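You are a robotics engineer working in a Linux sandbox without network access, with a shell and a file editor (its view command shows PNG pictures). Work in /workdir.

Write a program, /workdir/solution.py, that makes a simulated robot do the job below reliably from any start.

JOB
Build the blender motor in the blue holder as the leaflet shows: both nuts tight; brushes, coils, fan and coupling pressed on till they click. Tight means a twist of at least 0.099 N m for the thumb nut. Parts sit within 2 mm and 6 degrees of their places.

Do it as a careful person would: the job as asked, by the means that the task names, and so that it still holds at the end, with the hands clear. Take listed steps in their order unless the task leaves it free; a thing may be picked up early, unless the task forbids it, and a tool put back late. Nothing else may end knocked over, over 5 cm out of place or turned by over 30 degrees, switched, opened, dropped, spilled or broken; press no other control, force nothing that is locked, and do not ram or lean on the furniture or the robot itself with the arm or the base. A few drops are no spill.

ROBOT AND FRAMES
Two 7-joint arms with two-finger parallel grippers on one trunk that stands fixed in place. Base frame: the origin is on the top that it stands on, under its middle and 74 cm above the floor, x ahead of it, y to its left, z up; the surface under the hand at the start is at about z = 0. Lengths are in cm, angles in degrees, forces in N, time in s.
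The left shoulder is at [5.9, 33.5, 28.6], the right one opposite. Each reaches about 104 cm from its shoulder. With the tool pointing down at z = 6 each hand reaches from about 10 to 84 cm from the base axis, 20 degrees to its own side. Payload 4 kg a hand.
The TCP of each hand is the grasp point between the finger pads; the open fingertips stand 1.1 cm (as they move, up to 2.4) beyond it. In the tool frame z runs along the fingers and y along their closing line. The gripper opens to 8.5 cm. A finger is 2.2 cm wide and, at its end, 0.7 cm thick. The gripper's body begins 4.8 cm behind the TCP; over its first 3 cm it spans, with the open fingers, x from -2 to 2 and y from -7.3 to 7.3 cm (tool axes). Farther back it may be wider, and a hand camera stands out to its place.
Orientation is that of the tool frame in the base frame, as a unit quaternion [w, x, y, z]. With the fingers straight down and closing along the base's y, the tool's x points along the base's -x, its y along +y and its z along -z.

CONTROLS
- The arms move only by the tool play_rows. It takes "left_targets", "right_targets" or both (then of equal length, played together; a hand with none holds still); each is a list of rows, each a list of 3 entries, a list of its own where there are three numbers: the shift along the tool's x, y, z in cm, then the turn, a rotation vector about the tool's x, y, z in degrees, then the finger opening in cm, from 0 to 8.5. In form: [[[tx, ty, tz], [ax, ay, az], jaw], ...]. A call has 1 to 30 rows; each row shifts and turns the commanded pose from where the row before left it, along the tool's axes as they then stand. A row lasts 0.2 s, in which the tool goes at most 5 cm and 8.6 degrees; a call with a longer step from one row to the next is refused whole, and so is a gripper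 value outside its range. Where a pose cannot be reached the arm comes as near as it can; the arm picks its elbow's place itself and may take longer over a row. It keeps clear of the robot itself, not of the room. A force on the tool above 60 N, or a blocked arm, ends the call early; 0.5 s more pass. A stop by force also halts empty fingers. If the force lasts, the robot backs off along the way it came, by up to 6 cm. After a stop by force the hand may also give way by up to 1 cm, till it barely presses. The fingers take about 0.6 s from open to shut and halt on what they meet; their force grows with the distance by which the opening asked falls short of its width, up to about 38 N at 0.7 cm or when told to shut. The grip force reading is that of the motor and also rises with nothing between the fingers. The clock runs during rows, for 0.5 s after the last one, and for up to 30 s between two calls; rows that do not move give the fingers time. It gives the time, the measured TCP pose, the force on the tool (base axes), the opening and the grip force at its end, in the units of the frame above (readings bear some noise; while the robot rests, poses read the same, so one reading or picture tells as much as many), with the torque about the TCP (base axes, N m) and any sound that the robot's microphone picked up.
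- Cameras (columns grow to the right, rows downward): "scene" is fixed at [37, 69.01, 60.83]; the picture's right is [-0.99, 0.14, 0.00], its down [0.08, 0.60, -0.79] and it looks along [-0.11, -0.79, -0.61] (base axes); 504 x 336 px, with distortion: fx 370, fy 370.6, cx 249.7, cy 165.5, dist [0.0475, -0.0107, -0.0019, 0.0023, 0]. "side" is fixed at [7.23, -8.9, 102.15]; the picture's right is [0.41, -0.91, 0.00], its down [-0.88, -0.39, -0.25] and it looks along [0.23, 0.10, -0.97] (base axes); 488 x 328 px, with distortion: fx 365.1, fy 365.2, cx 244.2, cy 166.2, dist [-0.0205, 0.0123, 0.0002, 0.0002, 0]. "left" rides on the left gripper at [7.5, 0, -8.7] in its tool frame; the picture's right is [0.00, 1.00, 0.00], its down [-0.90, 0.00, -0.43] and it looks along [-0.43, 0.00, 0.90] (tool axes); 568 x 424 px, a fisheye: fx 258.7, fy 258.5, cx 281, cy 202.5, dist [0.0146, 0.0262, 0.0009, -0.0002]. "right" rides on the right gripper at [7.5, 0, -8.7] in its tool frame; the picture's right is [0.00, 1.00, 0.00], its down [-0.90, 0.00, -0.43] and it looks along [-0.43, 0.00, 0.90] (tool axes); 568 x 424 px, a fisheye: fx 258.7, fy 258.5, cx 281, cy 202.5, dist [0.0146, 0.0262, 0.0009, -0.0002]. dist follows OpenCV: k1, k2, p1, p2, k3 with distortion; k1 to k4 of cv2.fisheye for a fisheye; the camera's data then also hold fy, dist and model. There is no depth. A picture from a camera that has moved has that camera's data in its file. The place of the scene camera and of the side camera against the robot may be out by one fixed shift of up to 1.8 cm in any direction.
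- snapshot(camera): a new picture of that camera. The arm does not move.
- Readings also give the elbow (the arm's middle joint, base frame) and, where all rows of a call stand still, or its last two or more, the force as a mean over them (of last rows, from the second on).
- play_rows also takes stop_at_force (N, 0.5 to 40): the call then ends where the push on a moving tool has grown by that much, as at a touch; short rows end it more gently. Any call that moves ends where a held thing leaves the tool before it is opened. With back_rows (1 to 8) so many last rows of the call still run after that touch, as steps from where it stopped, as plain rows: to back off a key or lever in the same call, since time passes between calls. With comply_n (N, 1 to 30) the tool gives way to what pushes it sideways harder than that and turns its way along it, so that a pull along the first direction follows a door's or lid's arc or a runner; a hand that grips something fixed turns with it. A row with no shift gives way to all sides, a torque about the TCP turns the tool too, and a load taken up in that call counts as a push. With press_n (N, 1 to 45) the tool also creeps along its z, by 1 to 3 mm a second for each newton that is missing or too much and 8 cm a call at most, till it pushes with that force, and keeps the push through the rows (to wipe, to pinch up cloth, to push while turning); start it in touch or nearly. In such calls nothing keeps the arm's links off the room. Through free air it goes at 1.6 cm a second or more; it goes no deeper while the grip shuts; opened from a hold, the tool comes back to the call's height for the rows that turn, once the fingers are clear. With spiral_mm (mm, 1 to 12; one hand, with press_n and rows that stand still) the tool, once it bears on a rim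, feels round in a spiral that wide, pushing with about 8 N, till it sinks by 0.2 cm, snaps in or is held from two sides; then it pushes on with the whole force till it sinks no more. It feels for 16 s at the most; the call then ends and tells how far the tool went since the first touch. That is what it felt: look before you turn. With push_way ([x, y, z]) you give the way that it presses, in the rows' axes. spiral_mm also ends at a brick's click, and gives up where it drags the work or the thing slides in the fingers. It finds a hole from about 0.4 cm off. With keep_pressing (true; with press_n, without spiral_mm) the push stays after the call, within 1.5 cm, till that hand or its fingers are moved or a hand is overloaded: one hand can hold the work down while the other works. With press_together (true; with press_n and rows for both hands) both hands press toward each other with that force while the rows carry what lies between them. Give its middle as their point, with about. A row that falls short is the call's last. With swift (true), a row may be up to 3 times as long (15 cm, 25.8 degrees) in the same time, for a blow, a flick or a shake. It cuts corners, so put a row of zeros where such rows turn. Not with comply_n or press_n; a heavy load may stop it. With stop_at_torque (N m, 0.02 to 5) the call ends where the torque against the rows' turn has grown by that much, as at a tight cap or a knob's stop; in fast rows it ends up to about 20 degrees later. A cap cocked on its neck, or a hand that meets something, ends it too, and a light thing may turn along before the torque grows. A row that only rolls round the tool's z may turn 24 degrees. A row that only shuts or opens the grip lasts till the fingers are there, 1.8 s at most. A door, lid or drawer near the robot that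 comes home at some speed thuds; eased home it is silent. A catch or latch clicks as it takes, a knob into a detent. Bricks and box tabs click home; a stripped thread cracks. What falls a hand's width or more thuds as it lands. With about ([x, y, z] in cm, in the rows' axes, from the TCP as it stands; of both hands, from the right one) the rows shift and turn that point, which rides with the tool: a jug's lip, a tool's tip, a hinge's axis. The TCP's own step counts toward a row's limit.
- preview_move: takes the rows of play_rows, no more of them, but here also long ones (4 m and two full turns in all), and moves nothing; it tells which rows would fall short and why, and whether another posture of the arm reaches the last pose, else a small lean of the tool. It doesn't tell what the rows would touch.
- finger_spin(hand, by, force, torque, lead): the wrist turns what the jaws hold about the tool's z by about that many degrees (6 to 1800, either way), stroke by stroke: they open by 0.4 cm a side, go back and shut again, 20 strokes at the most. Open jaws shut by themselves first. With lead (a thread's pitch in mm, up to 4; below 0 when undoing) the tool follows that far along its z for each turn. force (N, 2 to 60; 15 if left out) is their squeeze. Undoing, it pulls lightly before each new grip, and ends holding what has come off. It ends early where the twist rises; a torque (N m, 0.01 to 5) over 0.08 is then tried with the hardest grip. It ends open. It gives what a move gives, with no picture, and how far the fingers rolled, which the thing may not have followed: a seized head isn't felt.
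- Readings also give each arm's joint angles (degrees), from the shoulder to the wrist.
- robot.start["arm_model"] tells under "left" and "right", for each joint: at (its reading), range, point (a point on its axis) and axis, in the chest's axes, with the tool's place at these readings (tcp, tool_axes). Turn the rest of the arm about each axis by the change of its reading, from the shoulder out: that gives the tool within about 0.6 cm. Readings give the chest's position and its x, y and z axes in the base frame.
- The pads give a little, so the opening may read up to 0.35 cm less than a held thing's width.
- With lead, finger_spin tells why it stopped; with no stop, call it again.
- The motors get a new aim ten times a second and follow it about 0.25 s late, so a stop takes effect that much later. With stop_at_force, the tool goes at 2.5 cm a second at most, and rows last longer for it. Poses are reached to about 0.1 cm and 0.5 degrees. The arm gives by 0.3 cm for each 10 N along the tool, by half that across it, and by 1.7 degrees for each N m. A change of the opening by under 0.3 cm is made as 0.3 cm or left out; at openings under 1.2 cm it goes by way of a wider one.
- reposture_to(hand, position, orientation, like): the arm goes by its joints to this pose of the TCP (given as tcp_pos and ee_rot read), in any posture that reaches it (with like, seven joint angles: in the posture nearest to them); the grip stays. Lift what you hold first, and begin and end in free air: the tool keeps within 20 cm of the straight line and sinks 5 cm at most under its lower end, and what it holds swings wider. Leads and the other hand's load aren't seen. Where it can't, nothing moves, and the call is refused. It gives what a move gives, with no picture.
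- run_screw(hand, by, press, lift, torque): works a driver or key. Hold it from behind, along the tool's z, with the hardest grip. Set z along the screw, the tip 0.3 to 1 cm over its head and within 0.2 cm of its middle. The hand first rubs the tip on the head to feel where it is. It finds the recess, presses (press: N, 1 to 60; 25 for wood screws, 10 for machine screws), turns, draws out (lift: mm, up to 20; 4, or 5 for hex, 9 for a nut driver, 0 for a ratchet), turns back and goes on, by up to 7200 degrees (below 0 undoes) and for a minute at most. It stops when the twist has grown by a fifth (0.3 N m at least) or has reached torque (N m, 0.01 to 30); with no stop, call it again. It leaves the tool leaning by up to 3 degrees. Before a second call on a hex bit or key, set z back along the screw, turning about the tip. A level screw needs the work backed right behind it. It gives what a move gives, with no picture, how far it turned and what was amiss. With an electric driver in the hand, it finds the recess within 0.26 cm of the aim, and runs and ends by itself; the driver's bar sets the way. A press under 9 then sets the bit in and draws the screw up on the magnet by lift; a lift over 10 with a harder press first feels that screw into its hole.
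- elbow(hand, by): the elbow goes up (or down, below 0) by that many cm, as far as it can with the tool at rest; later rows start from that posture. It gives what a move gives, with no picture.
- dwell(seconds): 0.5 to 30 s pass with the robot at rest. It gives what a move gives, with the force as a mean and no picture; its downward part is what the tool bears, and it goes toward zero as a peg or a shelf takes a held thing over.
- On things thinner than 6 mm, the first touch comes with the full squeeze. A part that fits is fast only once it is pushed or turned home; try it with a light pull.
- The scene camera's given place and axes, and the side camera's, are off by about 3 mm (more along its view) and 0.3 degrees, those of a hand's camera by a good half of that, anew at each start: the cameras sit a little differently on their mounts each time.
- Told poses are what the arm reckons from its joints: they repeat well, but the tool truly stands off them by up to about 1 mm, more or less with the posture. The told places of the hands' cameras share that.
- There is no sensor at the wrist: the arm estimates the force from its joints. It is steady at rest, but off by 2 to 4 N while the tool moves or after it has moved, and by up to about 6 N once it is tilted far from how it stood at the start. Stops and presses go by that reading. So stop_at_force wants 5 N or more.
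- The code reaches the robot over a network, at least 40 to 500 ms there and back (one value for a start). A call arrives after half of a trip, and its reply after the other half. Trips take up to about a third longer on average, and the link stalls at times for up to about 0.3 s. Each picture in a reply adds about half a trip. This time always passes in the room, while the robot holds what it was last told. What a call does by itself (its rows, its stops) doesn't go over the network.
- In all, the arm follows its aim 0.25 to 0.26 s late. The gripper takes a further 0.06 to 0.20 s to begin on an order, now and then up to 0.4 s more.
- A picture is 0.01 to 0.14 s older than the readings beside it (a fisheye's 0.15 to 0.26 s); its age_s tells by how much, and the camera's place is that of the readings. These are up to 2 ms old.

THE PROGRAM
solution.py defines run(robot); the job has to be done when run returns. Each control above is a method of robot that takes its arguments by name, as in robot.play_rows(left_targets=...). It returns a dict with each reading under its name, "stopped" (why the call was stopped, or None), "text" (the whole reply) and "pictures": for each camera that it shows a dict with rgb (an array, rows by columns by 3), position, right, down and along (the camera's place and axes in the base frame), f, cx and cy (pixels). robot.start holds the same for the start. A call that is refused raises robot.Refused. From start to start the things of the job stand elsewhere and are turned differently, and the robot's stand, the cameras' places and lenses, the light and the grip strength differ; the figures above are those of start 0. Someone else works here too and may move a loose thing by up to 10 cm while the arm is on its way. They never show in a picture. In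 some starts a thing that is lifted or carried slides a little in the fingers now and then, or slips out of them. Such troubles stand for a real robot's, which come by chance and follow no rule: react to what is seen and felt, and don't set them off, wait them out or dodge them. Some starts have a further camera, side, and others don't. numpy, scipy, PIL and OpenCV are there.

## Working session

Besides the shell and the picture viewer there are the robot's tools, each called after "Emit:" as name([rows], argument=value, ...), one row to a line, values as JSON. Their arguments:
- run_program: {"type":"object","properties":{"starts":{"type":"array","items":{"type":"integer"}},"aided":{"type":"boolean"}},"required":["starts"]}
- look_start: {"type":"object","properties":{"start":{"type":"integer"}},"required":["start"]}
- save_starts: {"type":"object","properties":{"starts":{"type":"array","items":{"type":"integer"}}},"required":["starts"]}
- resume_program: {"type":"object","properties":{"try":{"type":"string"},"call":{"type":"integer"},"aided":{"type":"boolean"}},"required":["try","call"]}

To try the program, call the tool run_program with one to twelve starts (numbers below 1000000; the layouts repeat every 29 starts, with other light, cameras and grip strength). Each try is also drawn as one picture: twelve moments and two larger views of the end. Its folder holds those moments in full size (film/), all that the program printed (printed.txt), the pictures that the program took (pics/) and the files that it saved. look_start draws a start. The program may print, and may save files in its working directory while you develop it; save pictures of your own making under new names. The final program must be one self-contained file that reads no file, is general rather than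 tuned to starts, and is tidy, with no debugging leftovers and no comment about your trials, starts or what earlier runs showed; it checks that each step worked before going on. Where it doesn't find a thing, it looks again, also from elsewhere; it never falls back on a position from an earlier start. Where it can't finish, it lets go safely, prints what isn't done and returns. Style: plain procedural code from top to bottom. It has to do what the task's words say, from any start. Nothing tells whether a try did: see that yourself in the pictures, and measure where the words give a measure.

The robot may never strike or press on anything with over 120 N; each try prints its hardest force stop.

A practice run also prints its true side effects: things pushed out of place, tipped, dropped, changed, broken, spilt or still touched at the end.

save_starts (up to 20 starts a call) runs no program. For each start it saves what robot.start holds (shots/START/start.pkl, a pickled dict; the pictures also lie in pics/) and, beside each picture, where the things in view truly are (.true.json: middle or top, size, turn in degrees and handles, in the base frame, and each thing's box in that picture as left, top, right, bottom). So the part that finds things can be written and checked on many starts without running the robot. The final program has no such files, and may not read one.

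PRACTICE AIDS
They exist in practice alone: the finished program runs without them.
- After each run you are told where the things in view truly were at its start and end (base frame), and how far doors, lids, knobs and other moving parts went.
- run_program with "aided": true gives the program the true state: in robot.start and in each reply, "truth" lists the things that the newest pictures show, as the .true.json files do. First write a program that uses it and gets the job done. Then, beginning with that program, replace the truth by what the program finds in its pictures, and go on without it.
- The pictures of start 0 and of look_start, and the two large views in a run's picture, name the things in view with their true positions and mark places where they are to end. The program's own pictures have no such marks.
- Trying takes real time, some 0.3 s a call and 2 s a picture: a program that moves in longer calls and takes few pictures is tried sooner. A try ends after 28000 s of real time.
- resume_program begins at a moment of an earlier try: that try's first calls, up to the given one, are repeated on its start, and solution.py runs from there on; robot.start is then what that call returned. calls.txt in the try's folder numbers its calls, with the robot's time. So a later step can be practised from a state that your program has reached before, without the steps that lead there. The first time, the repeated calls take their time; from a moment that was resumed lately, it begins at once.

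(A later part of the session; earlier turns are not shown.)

```bash
cd /workdir/dev; ls ../runs | tail -30; grep -n "TROUBLE\|DROP\|^inspect" ../runs/040_start349/log.txt | cut -c1-170 | head -40; echo; grep -n "TROUBLE\|DROP\|^inspect" ../runs/040_start367/log.txt | cut -c1-170 | head -70
```

```text
038_start302
038_start303
038_start304
038_start305
038_start306
038_start307
039_start319
039_start321
039_start323
039_start324
039_start327
039_start329
039_start332
039_start337
039_start339
039_start343
039_start345
039_start347
040_start349
040_start351
040_start354
040_start355
040_start357
040_start359
040_start360
040_start362
040_start364
040_start367
040_start370
040_start373
105:inspect [40.8 -3.8  0.6] ('brush', array([40.31, -4.07,  0.6 ]), array([-1.,  0.,  0.]), array([0.65, 0.75, 1.07]))
149:inspect [ 46.5 -14.9   0.6] ('brush', array([ 46.29, -15.42,   0.6 ]), array([-1.,  0.,  0.]), array([0.62, 0.56, 0.87]))
181:inspect [60.9  1.9  0.6] ('coil', array([60.83,  1.59,  0.61]), array([1., 0., 0.]), array([0.61, 0.52, 0.84]))
211:inspect [75.  -7.7  0.6] ('coil', array([74.84, -7.94,  0.77]), array([ 1.,  0., -0.]), array([0.63, 0.6 , 0.84]))
361:TROUBLE the fingers did not get hold of the bearing
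394:inspect [50.22  5.12  1.88] ('bearing', array([50.21,  5.04,  1.48]), array([-0., -0.,  1.]), array([0.36, 0.69, 0.97]))
489:DROP long spacer [52.3   5.13 11.25]
493:TROUBLE the long spacer slipped out
536:inspect [52.33  5.12  2.7 ] ('long spacer', array([52.3 ,  4.98,  2.2 ]), array([ 0., -0.,  1.]), array([0.23, 0.59, 0.83]))
567:DROP stator [62.03  5.25 11.4 ]
571:TROUBLE the stator slipped out
603:inspect [62.03  5.25  1.  ] None
643:inspect [61.2 14.8  1.9] ('stator', array([61.05, 14.51,  2.1 ]), array([-0., -0.,  1.]), array([0.41, 0.5 , 0.75]))
731:DROP short spacer [47.84  4.93 11.66]
735:TROUBLE the short spacer slipped out
775:inspect [47.86  4.97  6.2 ] None
829:inspect [55.5  8.2  0.6] ('short spacer', array([55.61,  7.7 ,  1.16]), array([1., 0., 0.]), array([0.25, 0.46, 0.6 ]))
927:TROUBLE the fingers did not get hold of the short spacer
958:inspect [55.86  8.24  1.16] ('short spacer', array([55.71,  8.23,  1.16]), array([1., 0., 0.]), array([9.  , 0.43, 0.65]))
995:TROUBLE the fingers did not get hold of the short spacer
1032:inspect [55.89  8.2   1.16] ('short spacer', array([55.76,  8.23,  1.16]), array([1., 0., 0.]), array([9.  , 0.41, 0.63]))
1063:TROUBLE the fingers did not get hold of the short spacer
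1095:inspect [55.34  8.12  1.16] ('short spacer', array([55.34,  8.21,  1.16]), array([1., 0., 0.]), array([9.  , 0.39, 0.61]))
1128:TROUBLE the fingers did not get hold of the short spacer
1168:inspect [55.31  8.19  1.16] ('short spacer', array([55.37,  8.2 ,  1.16]), array([1., 0., 0.]), array([9.  , 0.45, 0.67]))
1198:TROUBLE the fingers did not get hold of the short spacer
1229:inspect [55.48  8.17  1.16] ('short spacer', array([55.36,  8.24,  1.16]), array([1., 0., 0.]), array([9.  , 0.45, 0.67]))
1261:TROUBLE the fingers did not get hold of the short spacer

100:inspect [40.2 22.   0.6] ('brush', array([40.51, 22.16,  0.6 ]), array([-1., -0., -0.]), array([0.63, 0.75, 1.07]))
141:inspect [63.  13.3  0.6] ('brush', array([63.31, 13.33,  0.6 ]), array([-1., -0.,  0.]), array([0.71, 0.74, 1.05]))
169:inspect [50.4 18.7  0.6] ('coil', array([50.6 , 18.43,  0.61]), array([1., 0., 0.]), array([0.69, 0.62, 0.94]))
198:inspect [19.8 -8.9  0.6] ('coil', array([19.95, -8.87,  0.61]), array([ 1.,  0., -0.]), array([0.67, 0.66, 0.98]))
324:DROP long spacer [52.8   9.97 15.  ]
328:TROUBLE the long spacer slipped out
370:inspect [52.77 10.01  2.7 ] ('long spacer', array([52.78,  9.95,  2.15]), array([-0., -0.,  1.]), array([0.18, 0.6 , 0.82]))
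405:DROP long spacer [60.07  7.02 12.13]
409:TROUBLE the long spacer slipped out
446:inspect [60.1   7.04  1.6 ] None
486:inspect [64.2  5.8  0.6] ('long spacer', array([64.31,  5.53,  0.57]), array([ 1., -0.,  0.]), array([0.52, 0.63, 0.9 ]))
665:DROP stator [84.25 12.81  7.66]
669:TROUBLE the stator slipped out
698:inspect [84.17 12.73  1.4 ] ('stator', array([84.03, 13.31,  2.5 ]), array([ 0., -0.,  1.]), array([0.61, 0.71, 1.06]))
802:inspect [55.    9.94  4.4 ] ('stator', array([52.72, 10.17,  3.22]), array([ 0., -0.,  1.]), array([0.22, 0.58, 0.68]))
907:inspect [55.03  9.96  4.4 ] ('stator', array([56.99,  9.99,  3.27]), array([0., 0., 1.]), array([0.19, 0.53, 0.59]))
1032:inspect [55.04  9.94  4.4 ] ('stator', array([52.74, 10.08,  3.2 ]), array([-0.,  0.,  1.]), array([0.25, 0.57, 0.7 ]))
1147:inspect [55.01  9.96  4.4 ] ('stator', array([56.9 , 10.25,  3.16]), array([0., 0., 1.]), array([0.23, 0.58, 0.67]))
1254:inspect [55.02  9.96  4.4 ] ('stator', array([53.06,  9.57,  3.22]), array([-0.,  0.,  1.]), array([0.21, 0.59, 0.68]))
1360:inspect [55.05  9.95  4.4 ] ('stator', array([57.67,  9.9 ,  3.17]), array([ 0., -0.,  1.]), array([0.26, 0.61, 0.73]))
1520:DROP short spacer [57.23 10.04 11.67]
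1524:TROUBLE the short spacer slipped out
1562:inspect [57.27 10.04  6.2 ] ('short spacer', array([57.32, 10.  ,  6.17]), array([0., 0., 1.]), array([0.05, 0.64, 0.78]))
1586:DROP rotor [55.06 10.05 20.05]
1590:TROUBLE the rotor slipped out
1622:inspect [55.04  9.99  6.8 ] ('rotor', array([55.01,  9.94,  6.7 ]), array([-0.,  0.,  1.]), array([0.1 , 0.53, 0.79]))
1651:DROP plate [55.03  9.9  11.23]
1655:TROUBLE the plate slipped out
1703:inspect [55.02  9.93  6.9 ] ('plate', array([55.06,  9.95,  6.97]), array([-0.,  0.,  1.]), array([0.93, 0.72, 1.17]))
2020:DROP bridge [55.02  9.88 18.57]
2024:TROUBLE the bridge slipped out
2070:inspect [55.02  9.92  8.25] None
2123:inspect [56.1  9.1  9. ] ('bridge', array([55.03,  9.86,  8.24]), array([-0.,  0.,  1.]), array([0.06, 0.66, 0.68]))
2147:DROP bearing [55.    9.97 15.51]
2151:TROUBLE the bearing slipped out
2184:inspect [55.01  9.95  9.58] ('bearing', array([55.04,  9.9 ,  9.49]), array([0., 0., 1.]), array([0.14, 0.78, 0.98]))
2593:DROP coil [60.   27.95  4.93]
2597:TROUBLE the coil slipped out
2633:inspect [60.   28.    1.02] ('coil', array([60.01, 27.94,  1.02]), array([ 0., -0.,  1.]), array([0.39, 0.61, 0.95]))
2727:inspect [55.    7.83  9.56] None
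2770:inspect [54.9  1.3  0.6] ('coil', array([54.81,  1.51,  0.61]), array([1., 0., 0.]), array([0.74, 0.62, 0.94]))
2961:inspect [55.04  7.8   9.56] None
3003:inspect [55.2  2.8  0.6] ('coil', array([55.2 ,  2.56,  0.61]), array([1., 0., 0.]), array([0.58, 0.6 , 0.91]))
3199:inspect [55.1   7.83  9.56] None
3244:inspect [55.2  5.5  0.6] ('coil', array([55.11,  5.57,  1.02]), array([-0.,  0., -1.]), array([0.52, 0.68, 0.96]))
3613:inspect [55.02 12.05  9.55] None
3655:inspect [55.5 15.4  0.6] ('coil', array([55.46, 15.41,  1.02]), array([-0., -0., -1.]), array([0.69, 0.62, 0.94]))
3692:TROUBLE the coil slipped out
3728:inspect [63.   28.    0.61] ('coil', array([62.71, 28.14,  0.61]), array([ 1., -0., -0.]), array([0.64, 0.61, 1.05]))
3748:DROP coil [52.39 24.35  4.91]
3752:TROUBLE the coil slipped out
3781:inspect [52.4  24.34  1.  ] ('coil', array([51.95, 22.94,  0.61]), array([ 1.,  0., -0.]), array([0.71, 0.51, 0.83]))
3928:inspect [55.01 12.12  9.55] None
4010:inspect [24.6 -1.7  0.6] None
4045:inspect [73.2   2.8   3.28] None
4050:inspect [-6.   2.5  1.2] None
4150:inspect [23.4 -1.7  0.6] None
4190:inspect [73.5  4.   1.1] None
4220:inspect [3.  7.6 0.6] None
4251:inspect [-0.3 13.9  0.6] None
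4313:inspect [55.2  4.9  0.6] ('coil', array([55.23,  4.99,  1.02]), array([ 0., -0., -1.]), array([0.63, 0.64, 0.95]))
4344:TROUBLE the right arm touched something
4351:TROUBLE the right arm touched something
4406:TROUBLE the coil slipped out
4440:inspect [54.   22.    1.02] ('coil', array([53.74, 24.01,  0.61]), array([ 1., -0., -0.]), array([0.73, 0.66, 0.98]))
4576:inspect [55.03 12.12  9.55] None
4618:inspect [56.1 16.   0.6] ('coil', array([55.97, 15.67,  0.61]), array([ 1., -0., -0.]), array([0.83, 0.71, 1.03]))
4757:inspect [54.99 12.08  9.55] None
4798:inspect [51.3 16.6  0.6] ('coil', array([51.2 , 16.11,  0.61]), array([ 1., -0.,  0.]), array([0.5 , 0.69, 0.95]))
4946:inspect [54.96 12.08  9.55] None
```

```bash
cd /workdir/dev; cat m3_parts.py | head -140; cat m6_find.py | sed -n 215,348p
```

```text
STUD = 2.25         # the studs stand this far either side of the motor's axis, along its x
SLOT = 1.85         # the brushes' slots, along its y
SOCKET = 2.15       # the coils' holes, along its y


def bore(radius, x=0.0, y=0.0, bottom=-1.0):
    return disc(radius, bottom, 20, HOLE, x, y)


def tray(material):
    """A tray with walls that lean outward."""
    prisms = box(10.98, 10.41, 0, 0.4, material)
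    for out, half, bottom, top, sharp in ((11.0, 0.25, 0.3, 1.5, False), (11.17, 0.36, 1.5, 1.62, True)):
        prisms += both(box(half, out - 0.57 + half, bottom, top, material, x=out, sharp=sharp)
                       + box(out + half, half, bottom, top, material, y=out - 0.57, sharp=sharp))
    return prisms


SHAPES = {
    'holder': make_shape(box(6.12, 3.76, 0, 0.6, STEEL) + box(4.57, 3.77, 0, 1.1, BLUE, radius=0.3)
                         + disc(2.39, 0.7, 1.1, STEEL) + both(disc(0.63, 0.7, 1.1, STEEL, STUD))
                         + disc(1.38, 1.0, 1.65, STEEL, sharp=False)
                         + disc(1.09, 1.1, 9, HOLE, sharp=False) + disc(0.5, 0.7, 9, HOLE, sharp=False)
                         + both(disc(0.24, 1.0, 9.0, IRON, STUD) + disc(0.255, 9.0, 9.75, WHITE, STUD)), 0.15),
    'stand': make_shape(box(10.44, 2.2, 0, 1.9, CREAM, radius=0.25) + bore(0.43, bottom=0.7)
                        + sum((box(0.28, 0.43, 1.2, 9, HOLE, -x) + bore(0.27, x, bottom=1.2) for x in (4.77, 8.75)), []), 0.2),
    'blue tray': make_shape(tray(SKY), 0.4),
    'white tray': make_shape(tray(WHITE) + disc(1.92, 0.3, 1.1, STEEL, 5, -4.75, sharp=False), 0.4),
    'tray floor': make_shape(box(9.8, 9.2, 0, 0.4, WHITE), 0.8),
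    'leaflet': make_shape(box(21, 14.85, -0.4, 0, CREAM), 0.8),
    'backdrop': make_shape(box(110, 40, 0, 26, WHITE, y=63) + box(110, 35, 0, 42, WHITE, y=68), 3.0),
    'trunk': make_shape(disc(4.8, 0, 4.2, WHITE) + disc(3.0, 4, 12, DARK) + box(9.8, 2.6, 7.4, 10.1, DARK, -1.2, radius=2)
                        + box(6, 2, 10, 45, DARK, -4, radius=2)
                        + disc(5.2, 0, 34, WHITE, 6, 33) + disc(5.2, 0, 34, WHITE, 6, -33), 0.8),
    'bearing': make_shape(disc(1.05, 0, 0.75, STEEL) + disc(0.9, 0, 0.75, RED) + disc(0.6, 0, 0.75, STEEL) + bore(0.43)),
    'long spacer': make_shape(disc(0.57, 0, 2.0, DARK) + bore(0.28)),
    'short spacer': make_shape(disc(0.56, 0, 1.0, WHITE) + bore(0.28)),
    'stator': make_shape(disc(2.8, 0.8, 3.4, IRON) + both(box(3, 1, -1, 9, HOLE, y=3.31) + bore(0.28, STUD)) + bore(1.51)
                         + both(box(1.15, 0.35, 0, 4.2, COPPER, y=1.92, radius=0.2, sharp=False))),
    'rotor': make_shape(disc(0.4, 0, 9.85, STEEL) + disc(0.29, 9, 12, STEEL) + disc(1.2, 1.6, 5.9, COPPER, sharp=False)
                        + disc(1.43, 2.4, 5.12, IRON) + disc(0.79, 5.9, 7.68, BRASS)),
    'plate': make_shape(disc(2.85, 0, 0.4, BROWN) + bore(0.97) + both(bore(0.28, STUD) + box(0.28, 0.43, -1, 9, HOLE, y=SLOT))),
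    'brush': make_shape(box(0.255, 0.4, 0, 0.6, DARK) + box(0.6, 0.8, 0.5, 0.83, DARK) + box(0.6, 0.73, 0.83, 1.58, BRASS)
                        + both(box(0.3, 0.06, 0.9, 1.45, DARK, y=0.78, sharp=False))),
    'bridge': make_shape(both(disc(0.64, 0, 1.9, STEEL, STUD)) + box(STUD, 0.64, 1.4, 1.9, STEEL) + box(0.8, 2.8, 1.4, 1.9, STEEL)
                         + disc(1.6, 1.4, 1.9, STEEL) + disc(1.38, 1.4, 2.3, STEEL, sharp=False)
                         + disc(1.09, 1.9, 9, HOLE, sharp=False) + bore(0.48) + both(bore(0.28, STUD) + bore(0.27, y=SOCKET))),
    'nut': make_shape(disc(0.45, 0, 0.4, BRASS, sharp=False) + disc(0.66, 0.3, 1.4, BRASS) + bore(0.25)),
    'coil': make_shape(disc(0.25, 0.03, 0.6, DARK) + disc(0.61, 0.49, 0.79, DARK) + disc(0.61, 1.84, 2.08, DARK)
                       + disc(0.6, 0.79, 1.84, COPPER)),
    'fan': make_shape(disc(2.2, 0, 0.1, DARK) + disc(0.68, 0, 1.0, DARK) + bore(0.32)
                      + sum((box(2.2, 0.05, 0, 0.98, DARK, yaw=yaw) for yaw in range(0, 180, 30)), [])),
    'coupling': make_shape(disc(1.0, 0, 1.05, ORANGE) + disc(0.85, 0.5, 1.83, ORANGE, sharp=False) + disc(0.32, -1, 1.0, HOLE)),
}

# What stands in each fixture, and where.
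BLUE_ROWS = {-6.15: ('bearing', 'long spacer', 'short spacer'), 0: ('bearing', 'long spacer', 'short spacer'),
             6.15: ('nut', 'nut', 'coupling')}
CONTENTS = {
    'leaflet': [],
    'blue tray': [(kind, x, y, 0.4) for y, kinds in BLUE_ROWS.items() for x, kind in zip((-6.45, 0, 6.45), kinds)],
    'white tray': [('stator', -5, -4.75, 0.4), ('plate', 5, -4.75, 1.1), ('bridge', -5, 4.75, 0.4), ('fan', 5, 4.75, 0.4)],
    'stand': [('rotor', 0, 0, 0.7)],
    'holder': [],
}
# The leaflet's steps: each part, its place in the holder's frame, and how far above that it is let go or begins to bind.
STEPS = [
    ('bearing', (0, 0, 1.1), 0.4),
    ('long spacer', (STUD, 0, 1.1), 0.6), ('long spacer', (-STUD, 0, 1.1), 0.6),
    ('stator', (0, 0, 2.3), 0),
    ('short spacer', (STUD, 0, 5.7), 0), ('short spacer', (-STUD, 0, 5.7), 0),
    ('rotor', (0, 0, 0.8), 0),
    ('plate', (0, 0, 6.7), 0),
    ('brush', (0, SLOT, 6.6), 0.05), ('brush', (0, -SLOT, 6.6), 0.05),
    ('bridge', (0, 0, 7.1), 0),
    ('bearing', (0, 0, 9.0), 0.2),
    ('nut', (STUD, 0, 9.0), 0.5), ('nut', (-STUD, 0, 9.0), 0.5),
    ('coil', (0, SOCKET, 8.5), 0.05), ('coil', (0, -SOCKET, 8.5), 0.05),
    ('fan', (0, 0, 10.88), 0.2),
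    ('coupling', (0, 0, 11.9), 0.55),
]
CLICKING = ('brush', 'coil', 'fan', 'coupling')
BROAD = ('stator', 'plate', 'bridge', 'fan')       # the parts on which another can lie
TWO_FOLD = ('stator', 'plate', 'brush', 'bridge')
EITHER_WAY_UP = ('bearing', 'long spacer', 'short spacer', 'stator', 'plate')
# The ways in which a part can lie.
ATTITUDES = {kind: [np.eye(4), turn(Y, 90), turn(X, 90), turn(X, 180)] for kind, _, _ in STEPS}
ATTITUDES['bridge'] = [np.eye(4), turn(X, 33), turn(X, 180), turn(Y, 90) @ turn(Z, 37), turn(Y, 90) @ turn(Z, -37)]
# The turns about its middle that change a part's look only a little.
LOOK_ALIKES = {'plate': [turn(Z, yaw) for yaw in range(12, 180, 12)], 'stator': [turn(Z, yaw) for yaw in range(12, 180, 12)],
               'nut': [turn(X, 180), shift(z=0.3) @ turn(X, 180)], 'coil': [turn(X, 180), shift(z=0.46) @ turn(X, 180)],
               'fan': [turn(X, 180)], 'coupling': [turn(X, 180)]}
BULKY = ('trunk', 'leaflet', 'backdrop')
LEANING = shift(z=0.5) @ turn(X, 60) @ shift(y=14.85)       # the leaflet, from the middle of its lower edge

# The gripper is drawn in the plane in which its fingers move: the shape's x, y, z are the tool's y, z, x.
GRIPPER_AXES = frame(axes=np.array([Y, Z, X]).T)


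def fingertips(width):
    """How far the fingertips stand beyond the TCP when they are this wide open."""
    return np.sqrt(5.85 ** 2 - (width / 2 - 0.5) ** 2) - 3.43


def link(a, b, half_width, half_depth):
    (x, y), span = np.add(a, b) / 2, np.subtract(b, a)
    return box(np.hypot(*span) / 2 + half_width, half_width, -half_depth, half_depth, DARK, x, y, heading(span), half_width)


@lru_cache(None)
def gripper(width):
    """The shape of the hand when it is this wide open."""
    face, tip = width / 2, fingertips(width)
    bend = np.arcsin((face - 0.5) / 5.85)
    elbow = np.array([3.06, -8.4]) + 3.2 * np.array([np.cos(0.6 - bend), np.sin(0.6 - bend)])
    prisms = []
    for side in np.array([[1, 1], [-1, 1]]):
        inner, outer = side * [face + 0.85, tip - 4.45], side * [face + 2.56, tip - 5.1]
        for half, short in ((1.1, 0.3), (0.97, 0.1), (0.78, 0)):
            prisms += box(0.34, 1.75, -half, half, WHITE, side[0] * (face + 0.34), tip - short - 1.75)
        prisms += box(0.32, 2.0, -0.72, 0.72, DARK, side[0] * (face + 1.0), tip - 2.6)
        prisms += link(inner, outer, 0.65, 1.4) + link(side * [1.27, -7.75], inner, 0.62, 1.95)
        prisms += link(outer, side * elbow, 0.65, 1.4)
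    for half, front, back, low, high in ((3.6, -4.8, -8, -1.6, 1.6), (6.6, -6.5, -9.8, -2, 2), (3.9, -7.8, -14, -3.8, 3.8),
                                         (2.0, -8.3, -12.3, -6.1, 10.1), (4.6, -13.8, -18.5, -4.6, 8.4)):
        prisms += box(half, (front - back) / 2, low, high, DARK, y=(front + back) / 2, radius=0.5)
    return make_shape(prisms, 0.3)


def pads(width):
    """The finger pads in detail, as the hand's camera sees them: the shape's x, y, z are the tool's z, x, y."""
    prisms, tip = [], fingertips(width)
    for side in (1, -1):
        rubber, backing, knuckle = np.sort(side * (width / 2 + np.array([(0, 0.165), (0.165, 0.65), (0.3, 2.5)])))
        for layer, material in ((rubber, DARK), (backing, WHITE)):
            prisms += box(1.0, 1.1, *layer, material, tip - 1.0, radius=0.5) + box(1.2, 1.1, *layer, material, tip - 2.54)
        prisms += box(1.5, 1.05, *knuckle, DARK, tip - 5.0, -0.3, sharp=False)
    return make_shape(prisms)


        scores = colour_match(kind, poses, views, maps) + 0.25 * turns.apply(Z)[:, 2]
        parents = np.repeat(np.argsort(-scores)[:15], 20)
        noise = spread * random.normal(size=(300, 6)) * [1, 1, 1, not resting, not resting, 1]
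        noise[::20] = 0
        centres = centres[parents] + 0.15 * shape['reach'] * noise[:, :3]
        turns = Rotation.from_rotvec(0.3 * noise[:, 3:]) * turns[parents]
    return poses[scores.argmax()]


def outline_match(kind, attitude, spot, views, radius):
    """The pose within a radius of a spot, resting in this attitude, at which the views show most of a part's upper edges."""
    cell, edges, up = 0.1, SHAPES[kind]['edges'], attitude[2, :3]
    edges = edges[(np.abs(edges[:, 6:9] @ up) <= edges[:, 9]) & ~hidden(edges[:, :3], 50 * up, [new_thing(kind, np.eye(4))])]
    resting = shift(z=floor_height(spot, standing())) @ laid_down(kind, attitude)
    level, margin, count = apply(resting, edges[:, :3])[:, 2].mean(), 60, int(radius / cell)
    steps = cell * np.arange(-count - margin, count + margin + 1)
    grid = np.stack(np.meshgrid(spot[0] + steps, spot[1] + steps, [level], indexing='ij'), -1)[:, :, 0]
    fields, best = [], (-np.inf, None)
    for view in views:
        slope_x, slope_y = np.gradient(cv2.GaussianBlur(sample(view['image'].mean(2), project(view, grid)), (0, 0), 0.8))
        weight = sample(view['unblocked'], project(view, grid)) / (slope_x ** 2 + slope_y ** 2 + 0.012 ** 2)
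        fields.append(np.dstack([slope_y ** 2 - slope_x ** 2, -2 * slope_x * slope_y]) * weight[..., None])
    for yaw in range(0, 360, 4):
        pose, score = turn(Z, yaw) @ resting, 0
        points, tangents = apply(pose, edges[:, :3]) - level * Z, edges[:, 3:6] @ pose[:3, :3].T
        for view, field in zip(views, fields):
            ray = view['pose'][:3, 3] - [spot[0], spot[1], level]
            stencil = np.zeros((2 * margin + 1, 2 * margin + 1, 2), np.float32)
            cells = np.clip(np.rint((points - points[:, 2:] * ray / ray[2]) / cell), -margin, margin).astype(int) + margin
            x, y, _ = unit(tangents - tangents[:, 2:] * ray / ray[2]).T
            np.add.at(stencil, (cells[:, 0], cells[:, 1]), np.column_stack([x ** 2 - y ** 2, 2 * x * y]))
            score += cv2.matchTemplate(field, stencil, cv2.TM_CCORR)
        if score.max() > best[0]:
            best = score.max(), shift(*spot[:2] + cell * (np.array(np.unravel_index(score.argmax(), score.shape)) - count)) @ pose
    log('outline', kind, up, best[0] / len(edges) / len(views), best[1][:3, 3], heading(best[1][:3, 0]))  #dbg
    return best[1]


def at_rest(kind, pose, things):
    """The pose made level, and set on the floor, if it nearly is. A round part that lies is rolled till its y axis is level."""
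    centre = frame(apply(pose, SHAPES[kind]['middle']))
    if kind in EITHER_WAY_UP and pose[2, 2] < 0:
        pose = centre @ turn(pose[:3, 0], 180) @ inverse(centre) @ pose
    up = pose[2, :3]
    if kind not in TWO_FOLD and abs(up[2]) < 0.97:
        pose = pose @ turn(Z, heading(up))
    nearest = pose[:3, np.abs(pose[2, :3]).argmax()] * np.sign(pose[2, np.abs(pose[2, :3]).argmax()])
    if angle(nearest, Z) > min(11.5, 17 / SHAPES[kind]['reach']):
        return pose
    pose = centre @ turn(unit(np.cross(nearest, Z)), angle(nearest, Z)) @ inverse(centre) @ pose
    drop = lowest(new_thing(kind, pose)) - floor_height(centre[:3, 3], things)
    return shift(z=-drop) @ pose if abs(drop) < 0.15 else pose


def over_goal(part):
    """Whether a part was last seen over the place to which it was being taken."""
    return part is not None and 'goal' in part and np.linalg.norm((part['goal'] - part['pose'])[:2, 3]) < 1.5


def candidates(kinds, spot, views, maps, guess):
    """Rough poses of parts near a spot, each after its kind and before the slack for fitting it and a bonus for being likely."""
    for height in (-0.5, 0, 0.5, 1) if over_goal(guess) else ():
        yield guess['kind'], shift(z=height) @ guess['goal'], [0.12, 0.12, 0.2, 2, 2, 3], 0.12
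    for kind in kinds:
        for attitude in ATTITUDES[kind]:
            if kind in ('plate', 'bridge'):
                roughly = apply(outline_match(kind, attitude, spot, views, 2.5), SHAPES[kind]['middle'])
                pose = outline_match(kind, attitude, np.append(roughly[:2], spot[2]), views, 0.6)
            else:
                pose = best_match(kind, attitude, spot, views, maps, True)
            yield kind, pose, [0.15, 0.15, 0.05, 0, 0, 6], 0
            yield kind, best_match(kind, attitude, spot, views, maps, False), [0.1] * 3 + [4] * 3, -0.05


def mistaken(part, views):
    """Whether a pose that looks much like a part's own matches the views clearly better. If so, the part is given that pose."""
    centre, slack = frame(part['shape']['middle']), [0.05, 0.05, 0.05, 0, 0, 5]
    fits = [fit(part['shape'], part['pose'] @ centre @ spin @ inverse(centre), views, slack, standing(part), 4)
            for spin in [np.eye(4)] + LOOK_ALIKES.get(part['kind'], [])]
    fits = [(pose, quality - 0.5 * abs(clearance({**part, 'pose': pose}, standing(part)))) for pose, quality in fits]
    pose, quality = max(fits, key=lambda option: option[1])
    if len(fits) > 1: log('alike', part['kind'], fits[0][1], max(q for _, q in fits[1:]))  #dbg
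    if quality > fits[0][1] + 0.04:
        part['pose'] = at_rest(part['kind'], pose, standing(part))
    return quality > fits[0][1] + 0.04


def judge(kind, pose, slack, bonus, views, maps):
    """Fits a candidate to the views: its score, the part, and whether it has room and its edges and colours show."""
    shape, things = SHAPES[kind], standing()
    pose, _ = fit(shape, pose, views, slack, things, 6)
    pose, quality = fit(shape, at_rest(kind, pose, things), views, [0.05, 0.05, 0, 0, 0, 2], things, 3)
    part, match = new_thing(kind, pose), colour_match(kind, pose[None], views, maps, things)[0]
    room = clearance(part, things)
    score = 0.5 * min(match, 0.6) + quality - 0.5 * abs(room) + 0.015 * shape['reach'] + bonus
    log('   ?', kind, bonus, np.round(pose[2, :3], 2), middle(part), 'match', match, 'q', quality, score)  #dbg
    part['dbg'] = match, quality, score  #dbg
    # In the motor a part's colours tell less, because the same ones are all round it.
    return score, part, room > -0.4 and quality > SEEN and match > (-0.25 if bonus > 0 else 0)


def recognise(kinds, spot, views, guess=None):
    """The part of one of these kinds that close views show at a spot, or None. A part guessed to be there is tried too."""
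    things, best, part = standing(), 0.52, None
    if guess is not None:
        pose, quality = fit(guess['shape'], guess['pose'], views, usual_slack(guess), things)
        log('   ? guess', guess['kind'], quality)  #dbg
        if shows(guess, pose, quality, views):
            best, part = quality + 0.22, {**guess, 'pose': pose}
            part['dbg'] = 9, quality, best  #dbg
    maps = [evidence(view, things) for view in views]
    for view, values in zip(views, maps):
        eye, pixels = view['pose'][:3, 3], np.argwhere(view['unblocked'].T)
        pixels = pixels[np.linalg.norm(pixels - project(view, spot), axis=1) < 45]
        ways = rays(view, pixels)
        behind = hidden(eye + ways * (eye[2] - spot[2]) / np.maximum(-ways[:, 2:], 0.1), eye, things)
        values[:, pixels[behind, 1], pixels[behind, 0]] = 0
    options = [judge(*candidate, views, maps) for candidate in candidates(kinds, spot, views, maps, guess)]
    # The likeliest are fitted again with more freedom, since a part may lean on something.
    for score, found, _ in sorted(options, key=lambda option: -option[0])[:2]:
        for share in (1, 0.8, 0.5):
            options.append(judge(found['kind'], found['pose'], share * np.repeat([0.25, 6], 3), -0.05, views, maps))
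            if options[-1][0] > score:
                score, found, _ = options[-1]
    for score, found, believable in options:
        if believable and score > best:
            best, part = score, found
    if part is not None:
        mistaken(part, views)
        if guess is not None and part['kind'] == guess['kind'] and distance(part['pose'], guess['pose']) < 0.4:
            return {**guess, **part}
    return part
```

```bash
cd /workdir/dev; grep -v "\. view" ../runs/040_start367/log.txt | grep -n "=== step\|^truth\|^plan\|^left\|^inspect\|^alike\|^grip\|TROUBLE" | sed -n '/DROP\|TROUBLE the stator/,$p' | cut -c1-210 | head -50
```

```text
596:TROUBLE the stator slipped out
597:=== step stator 1 call 372
621:alike stator 0.705 0.61
622:inspect [84.17 12.73  1.4 ] ('stator', array([84.03, 13.31,  2.5 ]), array([ 0., -0.,  1.]), array([0.61, 0.71, 1.06]))
623:plan stator ('left', array([6.04, 4.7 , 0.75, 0.9 ]), 'to', array([55., 10.,  2.]), array([0., 0., 1.]))
633:alike stator 0.677 0.577
653:grip stator 80 moved [0. 0. 0.] q 0.633 | wide [ 0.13 -0.    0.19] [ 0.05 -5.53  0.05] q 0.849 | true [ 0.11 -0.05  0.25] 6
657:truth wound stator off [ 0.    0.08 -0.09] tilt 4 yaw 0.0 z [7.1, 11.7] | host [0. 0. 0.] tilt 4 [7.1, 11.7]
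658:left [ 0.11 -0.03  5.09] mouth 7.0 0 0
664:grip stator 82 moved [0. 0. 0.] q 0.857 | wide [ 0.04 -0.   -0.01] [ 0.09 -4.87  0.04] q 0.864 | true [ 0.11 -0.06  0.09] 6
668:truth wound stator off [-0.02  0.07 -0.06] tilt 6 yaw 0.0 z [2.9, 7.7] | host [0. 0. 0.] tilt 6 [2.9, 7.7]
669:left [-0.33  0.03  0.96] mouth 7.0 0 0
670:truth wound stator off [-0.02  0.07 -0.06] tilt 6 yaw 0.0 z [2.9, 7.7] | host [0. 0. 0.] tilt 6 [2.9, 7.7]
683:truth wound stator off [-2.32  0.3  -1.2 ] tilt 3 yaw -7.0 z [0.9, 5.4] | host [0. 0. 0.] tilt 3 [0.9, 5.4]
684:=== step stator 2 call 424
713:alike stator 0.578 0.581
714:inspect [55.    9.94  4.4 ] ('stator', array([52.72, 10.17,  3.22]), array([ 0., -0.,  1.]), array([0.22, 0.58, 0.68]))
715:plan stator ('left', array([3.94, 4.7 , 0.54, 0.9 ]), 'to', array([55., 10.,  2.]), array([0., 0., 1.]))
727:alike stator 0.448 0.41
745:grip stator 92 moved [0. 0. 0.] q 0.809 | wide [ 0.1  -0.   -0.02] [0.12 3.05 0.05] q 0.848 | true [ 0.11 -0.08  0.01] 3
749:truth wound stator off [ 0.09  0.03 -0.04] tilt 2 yaw 0.0 z [6.4, 10.8] | host [0. 0. 0.] tilt 2 [6.4, 10.8]
750:left [-0.1   0.02  4.24] mouth 7.0 0 0
756:grip stator 94 moved [0. 0. 0.] q 0.811 | wide [ 0.1  -0.   -0.02] [0.12 3.08 0.04] q 0.854 | true [ 0.14 -0.04  0.06] 3
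761:truth wound stator off [ 0.13  0.1  -0.01] tilt 4 yaw 0.0 z [2.8, 7.3] | host [0. 0. 0.] tilt 4 [2.8, 7.3]
762:left [ 0.42 -0.06  0.71] mouth 7.0 0 0
763:truth wound stator off [ 0.13  0.1  -0.01] tilt 4 yaw 0.0 z [2.8, 7.3] | host [0. 0. 0.] tilt 4 [2.8, 7.3]
776:truth wound stator off [ 1.91  0.14 -1.2 ] tilt 4 yaw -1.0 z [0.9, 5.5] | host [0. 0. 0.] tilt 4 [0.9, 5.5]
777:=== step stator 3 call 475
806:alike stator 0.51 0.487
807:inspect [55.03  9.96  4.4 ] ('stator', array([56.99,  9.99,  3.27]), array([0., 0., 1.]), array([0.19, 0.53, 0.59]))
808:plan stator ('left', array([3.59, 4.7 , 0.59, 0.9 ]), 'to', array([55., 10.,  2.]), array([0., 0., 1.]))
819:alike stator 0.486 0.399
837:grip stator 104 moved [0. 0. 0.] q 0.67 | wide [-0.13 -0.    0.01] [-0.04 -3.75 -0.09] q 0.835 | true [-0.15 -0.01  0.13] 4
841:truth wound stator off [-0.07  0.04 -0.02] tilt 4 yaw 0.0 z [8.9, 13.5] | host [0. 0. 0.] tilt 4 [8.9, 13.5]
842:left [-0.01  0.02  6.82] mouth 7.0 0 0
848:grip stator 106 moved [0. 0. 0.] q 0.719 | wide [-0.12 -0.    0.01] [ 0.01 -3.4  -0.08] q 0.842 | true [-0.16 -0.05  0.11] 4
852:truth wound stator off [-0.18  0.09 -0.04] tilt 4 yaw 0.0 z [8.9, 13.5] | host [0. 0. 0.] tilt 4 [8.9, 13.5]
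853:left [ 0.07 -0.05  6.84] mouth 7.0 0 0
857:truth wound stator off [-0.06  0.08 -0.05] tilt 4 yaw 0.0 z [8.9, 13.5] | host [0. 0. 0.] tilt 4 [8.9, 13.5]
858:left [-0.15  0.06  6.85] mouth 7.0 0.11 0
862:truth wound stator off [-0.09  0.08 -0.04] tilt 3 yaw 0.0 z [6.4, 10.9] | host [0. 0. 0.] tilt 3 [6.4, 10.9]
863:left [ 0.19 -0.04  4.34] mouth 7.0 -0.11 0
869:grip stator 108 moved [0. 0. 0.] q 0.714 | wide [-0.13 -0.    0.01] [ 0.02 -3.34 -0.05] q 0.856 | true [-0.08 -0.11  0.06] 4
874:truth wound stator off [-0.09  0.07 -0.08] tilt 4 yaw 0.0 z [3.0, 7.6] | host [0. 0. 0.] tilt 4 [3.0, 7.6]
875:left [-0.24  0.07  0.98] mouth 7.0 0 0
876:truth wound stator off [-0.09  0.07 -0.08] tilt 4 yaw 0.0 z [3.0, 7.6] | host [0. 0. 0.] tilt 4 [3.0, 7.6]
887:truth wound stator off [-2.21  0.14 -1.2 ] tilt 3 yaw -1.0 z [0.9, 5.4] | host [0. 0. 0.] tilt 3 [0.9, 5.4]
888:=== step stator 4 call 538
917:alike stator 0.568 0.563
918:inspect [55.04  9.94  4.4 ] ('stator', array([52.74, 10.08,  3.2 ]), array([-0.,  0.,  1.]), array([0.25, 0.57, 0.7 ]))
```

```bash
cd /workdir/dev; grep -v "\. view" ../runs/040_start349/log.txt | sed -n '/DROP short/,$p' | grep -v "^   ?\|^vantage\|^outline\|wider\|^slid\|repo" | cut -c1-170 | sed -n '20,130p'
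```

```text
   . 447 t772 play l 2  [55.5  17.72  8.97] F [-1. -1. -0.] w 8.51 0.0   
   . 449 t774 play l 2  [48.04  9.44  7.11] F [-2. -1. -0.] w 8.51 0.1   
fit holder [84, 85, 86] [50.14  4.89  0.  ] moved [ 0.15 -0.24  0.  ] [ 0.   -0.    0.24] q 0.471
inspect [55.5  8.2  0.6] ('short spacer', array([55.61,  7.7 ,  1.16]), array([1., 0., 0.]), array([0.25, 0.46, 0.6 ]))
plan short spacer ('right', array([2.58, 1.12, 0.74, 0.9 ]), 'to', array([48.,  5.,  6.]), array([0., 0., 1.]))
   . 451 t785 play r 2  [ 17.85 -77.24  49.49] F [-0.  1.  0.] w 2.09 0.0   
   . 452 t786 play l 2  [48.    9.41  9.02] F [-1. -1.  0.] w 8.51 0.0   
   . 461 t806 play r 2  [13.74  8.63  7.46] F [-2.  2.  1.] w 2.09 0.0   
   . 462 t808 play r 3  [17.69  8.12  7.47] F [-2.  1.  1.] w 2.09 0.1   
   . 464 t809 play r 3  [13.72  8.58  7.45] F [-1.  2.  1.] w 2.09 0.0   
fit short spacer [87, 88] [13.75  8.63  0.4 ] moved [0.02 0.03 0.  ] [-0.   -0.    0.16] q 0.717
fit bearing [87, 88] [25.7 13.8  0.4] moved [0.02 0.03 0.  ] [0.   0.   0.68] q 0.746
fit nut [87, 88] [30.56  2.52  0.4 ] moved [ 0.03  0.08 -0.  ] [-0.    0.    0.19] q 0.713
fit nut [88] [24.63 -0.05  0.4 ] moved [ 0.02  0.04 -0.  ] [-0.    0.    0.02] q 0.686
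   . 466 t810 play r 2  [13.75  8.63  5.92] F [-2. -0.  0.] w 2.09 0.0   
   . 467 t812 play r 3 {'stop_at_force': 7} [13.75  8.6   2.93] F [-1.  0.  1.] w 2.09 0.0   
fit short spacer [87, 88, 89] [13.75  8.63  0.4 ] moved [-0. -0.  0.] [-0.   -0.    0.08] q 0.629
   . 469 t814 play r 2  [13.76  8.6   2.94] F [-1.  0.  1.] w 1.21 39.2   
   . 470 t815 play r 3  [13.74  8.62  4.46] F [-2. -0. -1.] w 1.21 39.5   
   . 471 t817 play r 3  [13.72  8.62  9.02] F [-2.  1.  1.] w 1.21 40.0   
   . 475 t827 play r 3  [47.83  4.92 13.75] F [-1.  1. -1.] w 1.21 39.2   
   . 476 t828 play r 3  [43.89  4.83 13.74] F [-0.  1. -1.] w 1.21 39.7   
   . 478 t829 play r 3  [47.9   4.88 13.75] F [-2.  1. -1.] w 1.21 39.9   
grip short spacer 91 moved [0. 0. 0.] q 0.686 | wide [-0.11 -0.03  0.15] [ 0.01 -0.64  0.01] q 0.73 | true [0.06 0.1  0.01] 0
fit holder [90, 91] [50.16  5.06  0.  ] moved [ 0.01  0.17 -0.  ] [ 0.    0.   -0.31] q 0.563
   . 480 t831 play r 2 {'stop_at_force': 6} [47.95  5.08 12.81] F [0. 1. 1.] w 1.21 39.6   
   . 481 t833 play r 11 {'stop_at_force': 5} [47.87  5.11  9.22] F [-2. -0.  2.] w 1.21 39.5  stopped in row 10 (right hand): the force on the tool changed by as much as 
truth short spacer off [-0.07  0.02  0.02] tilt 0 yaw 30.0 z [6.7, 7.7] | host [ 2.2 -0.1  2.8] tilt 180 [2.3, 6.5]
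left [-0.04  0.02  0.98] mouth 4.6 0 0
truth short spacer off [-0.07  0.02  0.02] tilt 0 yaw 30.0 z [6.7, 7.7] | host [ 2.2 -0.1  2.8] tilt 180 [2.3, 6.5]
   . 482 t834 play r 2  [47.87  5.11  9.21] F [-2.  0.  1.] w 1.96 0.0   
   . 483 t836 play r 4  [47.87  5.09 13.27] F [-0.  1.  0.] w 1.96 0.1   
   . 484 t837 play r 3  [43.88  5.1  13.25] F [-3.  0.  1.] w 1.96 0.0   
   . 486 t838 play r 3  [47.88  5.1  13.15] F [-0.  1. -1.] w 1.96 0.3   
fit short spacer [92, 93] [47.84  5.02  5.65] moved [-0.07 -0.04 -0.05] [ 0.   -0.    0.16] q 0.689
fit nut [92, 93] [30.82  2.37  0.4 ] moved [ 0.25 -0.15 -0.  ] [-0.    0.    0.14] q 0.751
fit nut [92] [24.86 -0.23  0.4 ] moved [ 0.23 -0.18 -0.  ] [-0.    0.    0.02] q 0.755
fit brush [92, 93] [39.69 -4.28  0.6 ] moved [ 0.1   0.23 -0.  ] [ 0.31 -0.    0.  ] q 0.792
fit coil [92, 93] [60.76  0.62  0.61] moved [0.05 0.1  0.  ] [ 0.15 -0.    0.  ] q 0.667
fit short spacer [93] [55.34  8.19  1.16] moved [-0.05  0.04  0.  ] [-14.16  -0.    -0.  ] q 0.636
truth short spacer off [-0.14 -0.02  0.05] tilt 0 yaw 179.0 z [5.7, 6.7] | host [2.3 0.  1.8] tilt 180 [2.3, 6.5]
=== step short spacer 2 call 487
=== step short spacer 0 call 487
plan short spacer None
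plan short spacer None
plan short spacer None
plan short spacer ('left', array([5.36, 1.  , 0.52, 0.9 ]), 'to', array([66., 28.,  1.]), array([1., 0., 0.]))
plan short spacer ('left', array([5.36, 1.  , 0.52, 0.9 ]), 'to', array([66., 28.,  1.]), array([1., 0., 0.]))
plan short spacer ('left', array([5.36, 1.  , 0.52, 0.9 ]), 'to', array([66., 28.,  1.]), array([1., 0., 0.]))
   . 488 t866 play l 2  [17.88 77.22 49.49] F [ 0. -1.  0.] w 1.96 0.0   
   . 489 t868 play r 3  [47.94  5.07 20.06] F [-2.  1.  1.] w 1.96 0.1   
   . 498 t890 play l 2  [57.52  8.12  7.61] F [ 1. -2.  0.] w 1.96 0.1   
   . 499 t892 play l 3  [58.34  4.18  7.57] F [-0. -2.  1.] w 1.96 0.1   
   . 501 t893 play l 3  [57.53  8.14  7.63] F [-1. -1.  2.] w 1.96 0.0   
fit short spacer [94, 95] [55.76  8.44  1.16] moved [ 0.41  0.25 -0.  ] [-1.44  0.   -0.  ] q 0.441
   colours short spacer 0.441 0.084
fit rotor [95] [51.34 -9.48  0.7 ] moved [ 0.03  0.14 -0.  ] [0.   0.   0.11] q 0.605
fit coil [94, 95] [60.57  0.5   0.61] moved [-0.18 -0.12  0.  ] [-0.99 -0.   -0.  ] q 0.463
   colours coil 0.463 0.676
   . 503 t895 play l 2  [57.61  8.21  6.15] F [-0. -2. -0.] w 1.96 0.0   
   . 504 t897 play l 3 {'stop_at_force': 7} [56.78  8.1   3.21] F [ 0. -1.  2.] w 1.96 0.1   
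fit short spacer [94, 95, 96] [55.83  8.74  1.16] moved [ 0.07  0.3  -0.  ] [-6.12  0.   -0.  ] q 0.507
   colours short spacer 0.507 0.029
   . 506 t899 play l 2  [56.8   8.1   3.24] F [ 0. -1.  2.] w 0.0 32.2   
   . 507 t901 play l 2  [56.8   8.1   3.23] F [ 0. -1.  2.] w 1.87 0.1   
   . 508 t902 play l 5  [58.34  8.41  9.07] F [ 0. -0.  1.] w 1.87 0.1   
forget short spacer [55.86  8.24  1.16]
TROUBLE the fingers did not get hold of the short spacer
=== step short spacer 1 call 508
   . 509 t904 play l 2  [58.34  8.39  9.03] F [ 0. -1.  1.] w 8.51 0.0   
   . 513 t912 play l 2  [63.41  9.47  7.62] F [-3. -0. -1.] w 8.51 0.1   
   . 516 t915 play l 2  [55.9  17.73  9.16] F [-1. -1.  1.] w 8.51 0.1   
   . 518 t917 play l 2  [48.39  9.5   7.61] F [-1. -1.  0.] w 8.51 0.1   
fit holder [97, 98, 99] [50.14  4.89  0.  ] moved [-0.02 -0.17  0.  ] [ 0.   -0.    0.22] q 0.535
   colours short spacer 0.43 0.02
inspect [55.86  8.24  1.16] ('short spacer', array([55.71,  8.23,  1.16]), array([1., 0., 0.]), array([9.  , 0.43, 0.65]))
plan short spacer None
plan short spacer None
plan short spacer None
plan short spacer ('right', array([3.32, 1.  , 0.76, 0.9 ]), 'to', array([39., 22.,  1.]), array([1., 0., 0.]))
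plan short spacer ('right', array([3.32, 1.  , 0.76, 0.9 ]), 'to', array([39., 22.,  1.]), array([1., 0., 0.]))
plan short spacer ('right', array([3.32, 1.  , 0.76, 0.9 ]), 'to', array([39., 22.,  1.]), array([1., 0., 0.]))
   . 520 t929 play r 2  [ 17.88 -77.23  49.48] F [-0.  1.  2.] w 1.96 0.1   
   . 521 t930 play l 2  [48.4   9.44  9.04] F [-3. -1.  2.] w 8.51 0.2   
   . 529 t949 play r 3  [55.94  8.22  9.19] F [-2.  1. -0.] w 1.96 0.1   
   . 530 t950 play r 2  [55.9   8.25  7.71] F [-0.  2. -0.] w 1.96 0.1   
   . 531 t951 play r 3  [56.12  4.24  7.74] F [-2.  1.  0.] w 1.96 0.1   
   . 533 t952 play r 3  [55.88  8.22  7.69] F [-2.  0.  0.] w 1.96 0.0   
fit short spacer [100, 101] [55.87  8.76  1.16] moved [ 0.2   0.04 -0.  ] [-2.58  0.   -0.  ] q 0.515
   colours short spacer 0.515 0.271
fit rotor [100, 101] [51.42 -9.24  0.7 ] moved [ 0.08  0.23 -0.  ] [ 0.    0.   -1.19] q 0.667
fit coil [100, 101] [60.62  0.66  0.61] moved [ 0.05  0.16 -0.  ] [0.18 0.   0.  ] q 0.769
   . 535 t954 play r 2  [56.09  8.3   6.16] F [-1.  2.  1.] w 1.96 0.0   
   . 536 t956 play r 3 {'stop_at_force': 7} [56.09  8.31  3.15] F [-1.  1.  1.] w 1.96 0.0   
fit short spacer [100, 101, 102] [55.88  8.7   1.16] moved [ 0.01 -0.07  0.  ] [ 0.05 -0.   -0.  ] q 0.444
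   colours short spacer 0.444 0.186
   . 538 t959 play r 2  [56.09  8.31  3.17] F [-1.  1.  1.] w 0.0 31.9   
   . 539 t960 play r 2  [56.09  8.31  3.17] F [-1.  1.  1.] w 1.87 0.0   
   . 540 t962 play r 6  [56.09  8.29  9.23] F [-0.  0.  0.] w 1.87 0.1   
forget short spacer [55.89  8.2   1.16]
TROUBLE the fingers did not get hold of the short spacer
=== step short spacer 2 call 540
   . 541 t963 play l 2  [17.87 77.27 49.51] F [-0. -2. -1.] w 8.51 0.1   
   . 550 t983 play l 2  [63.38  9.41  7.65] F [-1. -1. -0.] w 8.51 0.0   
   . 553 t986 play l 2  [55.91 17.68  9.1 ] F [-1. -1. -1.] w 8.51 0.1   
   . 555 t988 play l 2  [48.4   9.48  7.61] F [-1. -2.  0.] w 8.51 0.1   
fit holder [103, 104, 105] [50.1  4.9  0. ] moved [-0.04  0.01 -0.  ] [ 0.   -0.    0.11] q 0.484
   colours short spacer 0.409 0.028
inspect [55.89  8.2   1.16] ('short spacer', array([55.76,  8.23,  1.16]), array([1., 0., 0.]), array([9.  , 0.41, 0.63]))
plan short spacer None
plan short spacer None
```

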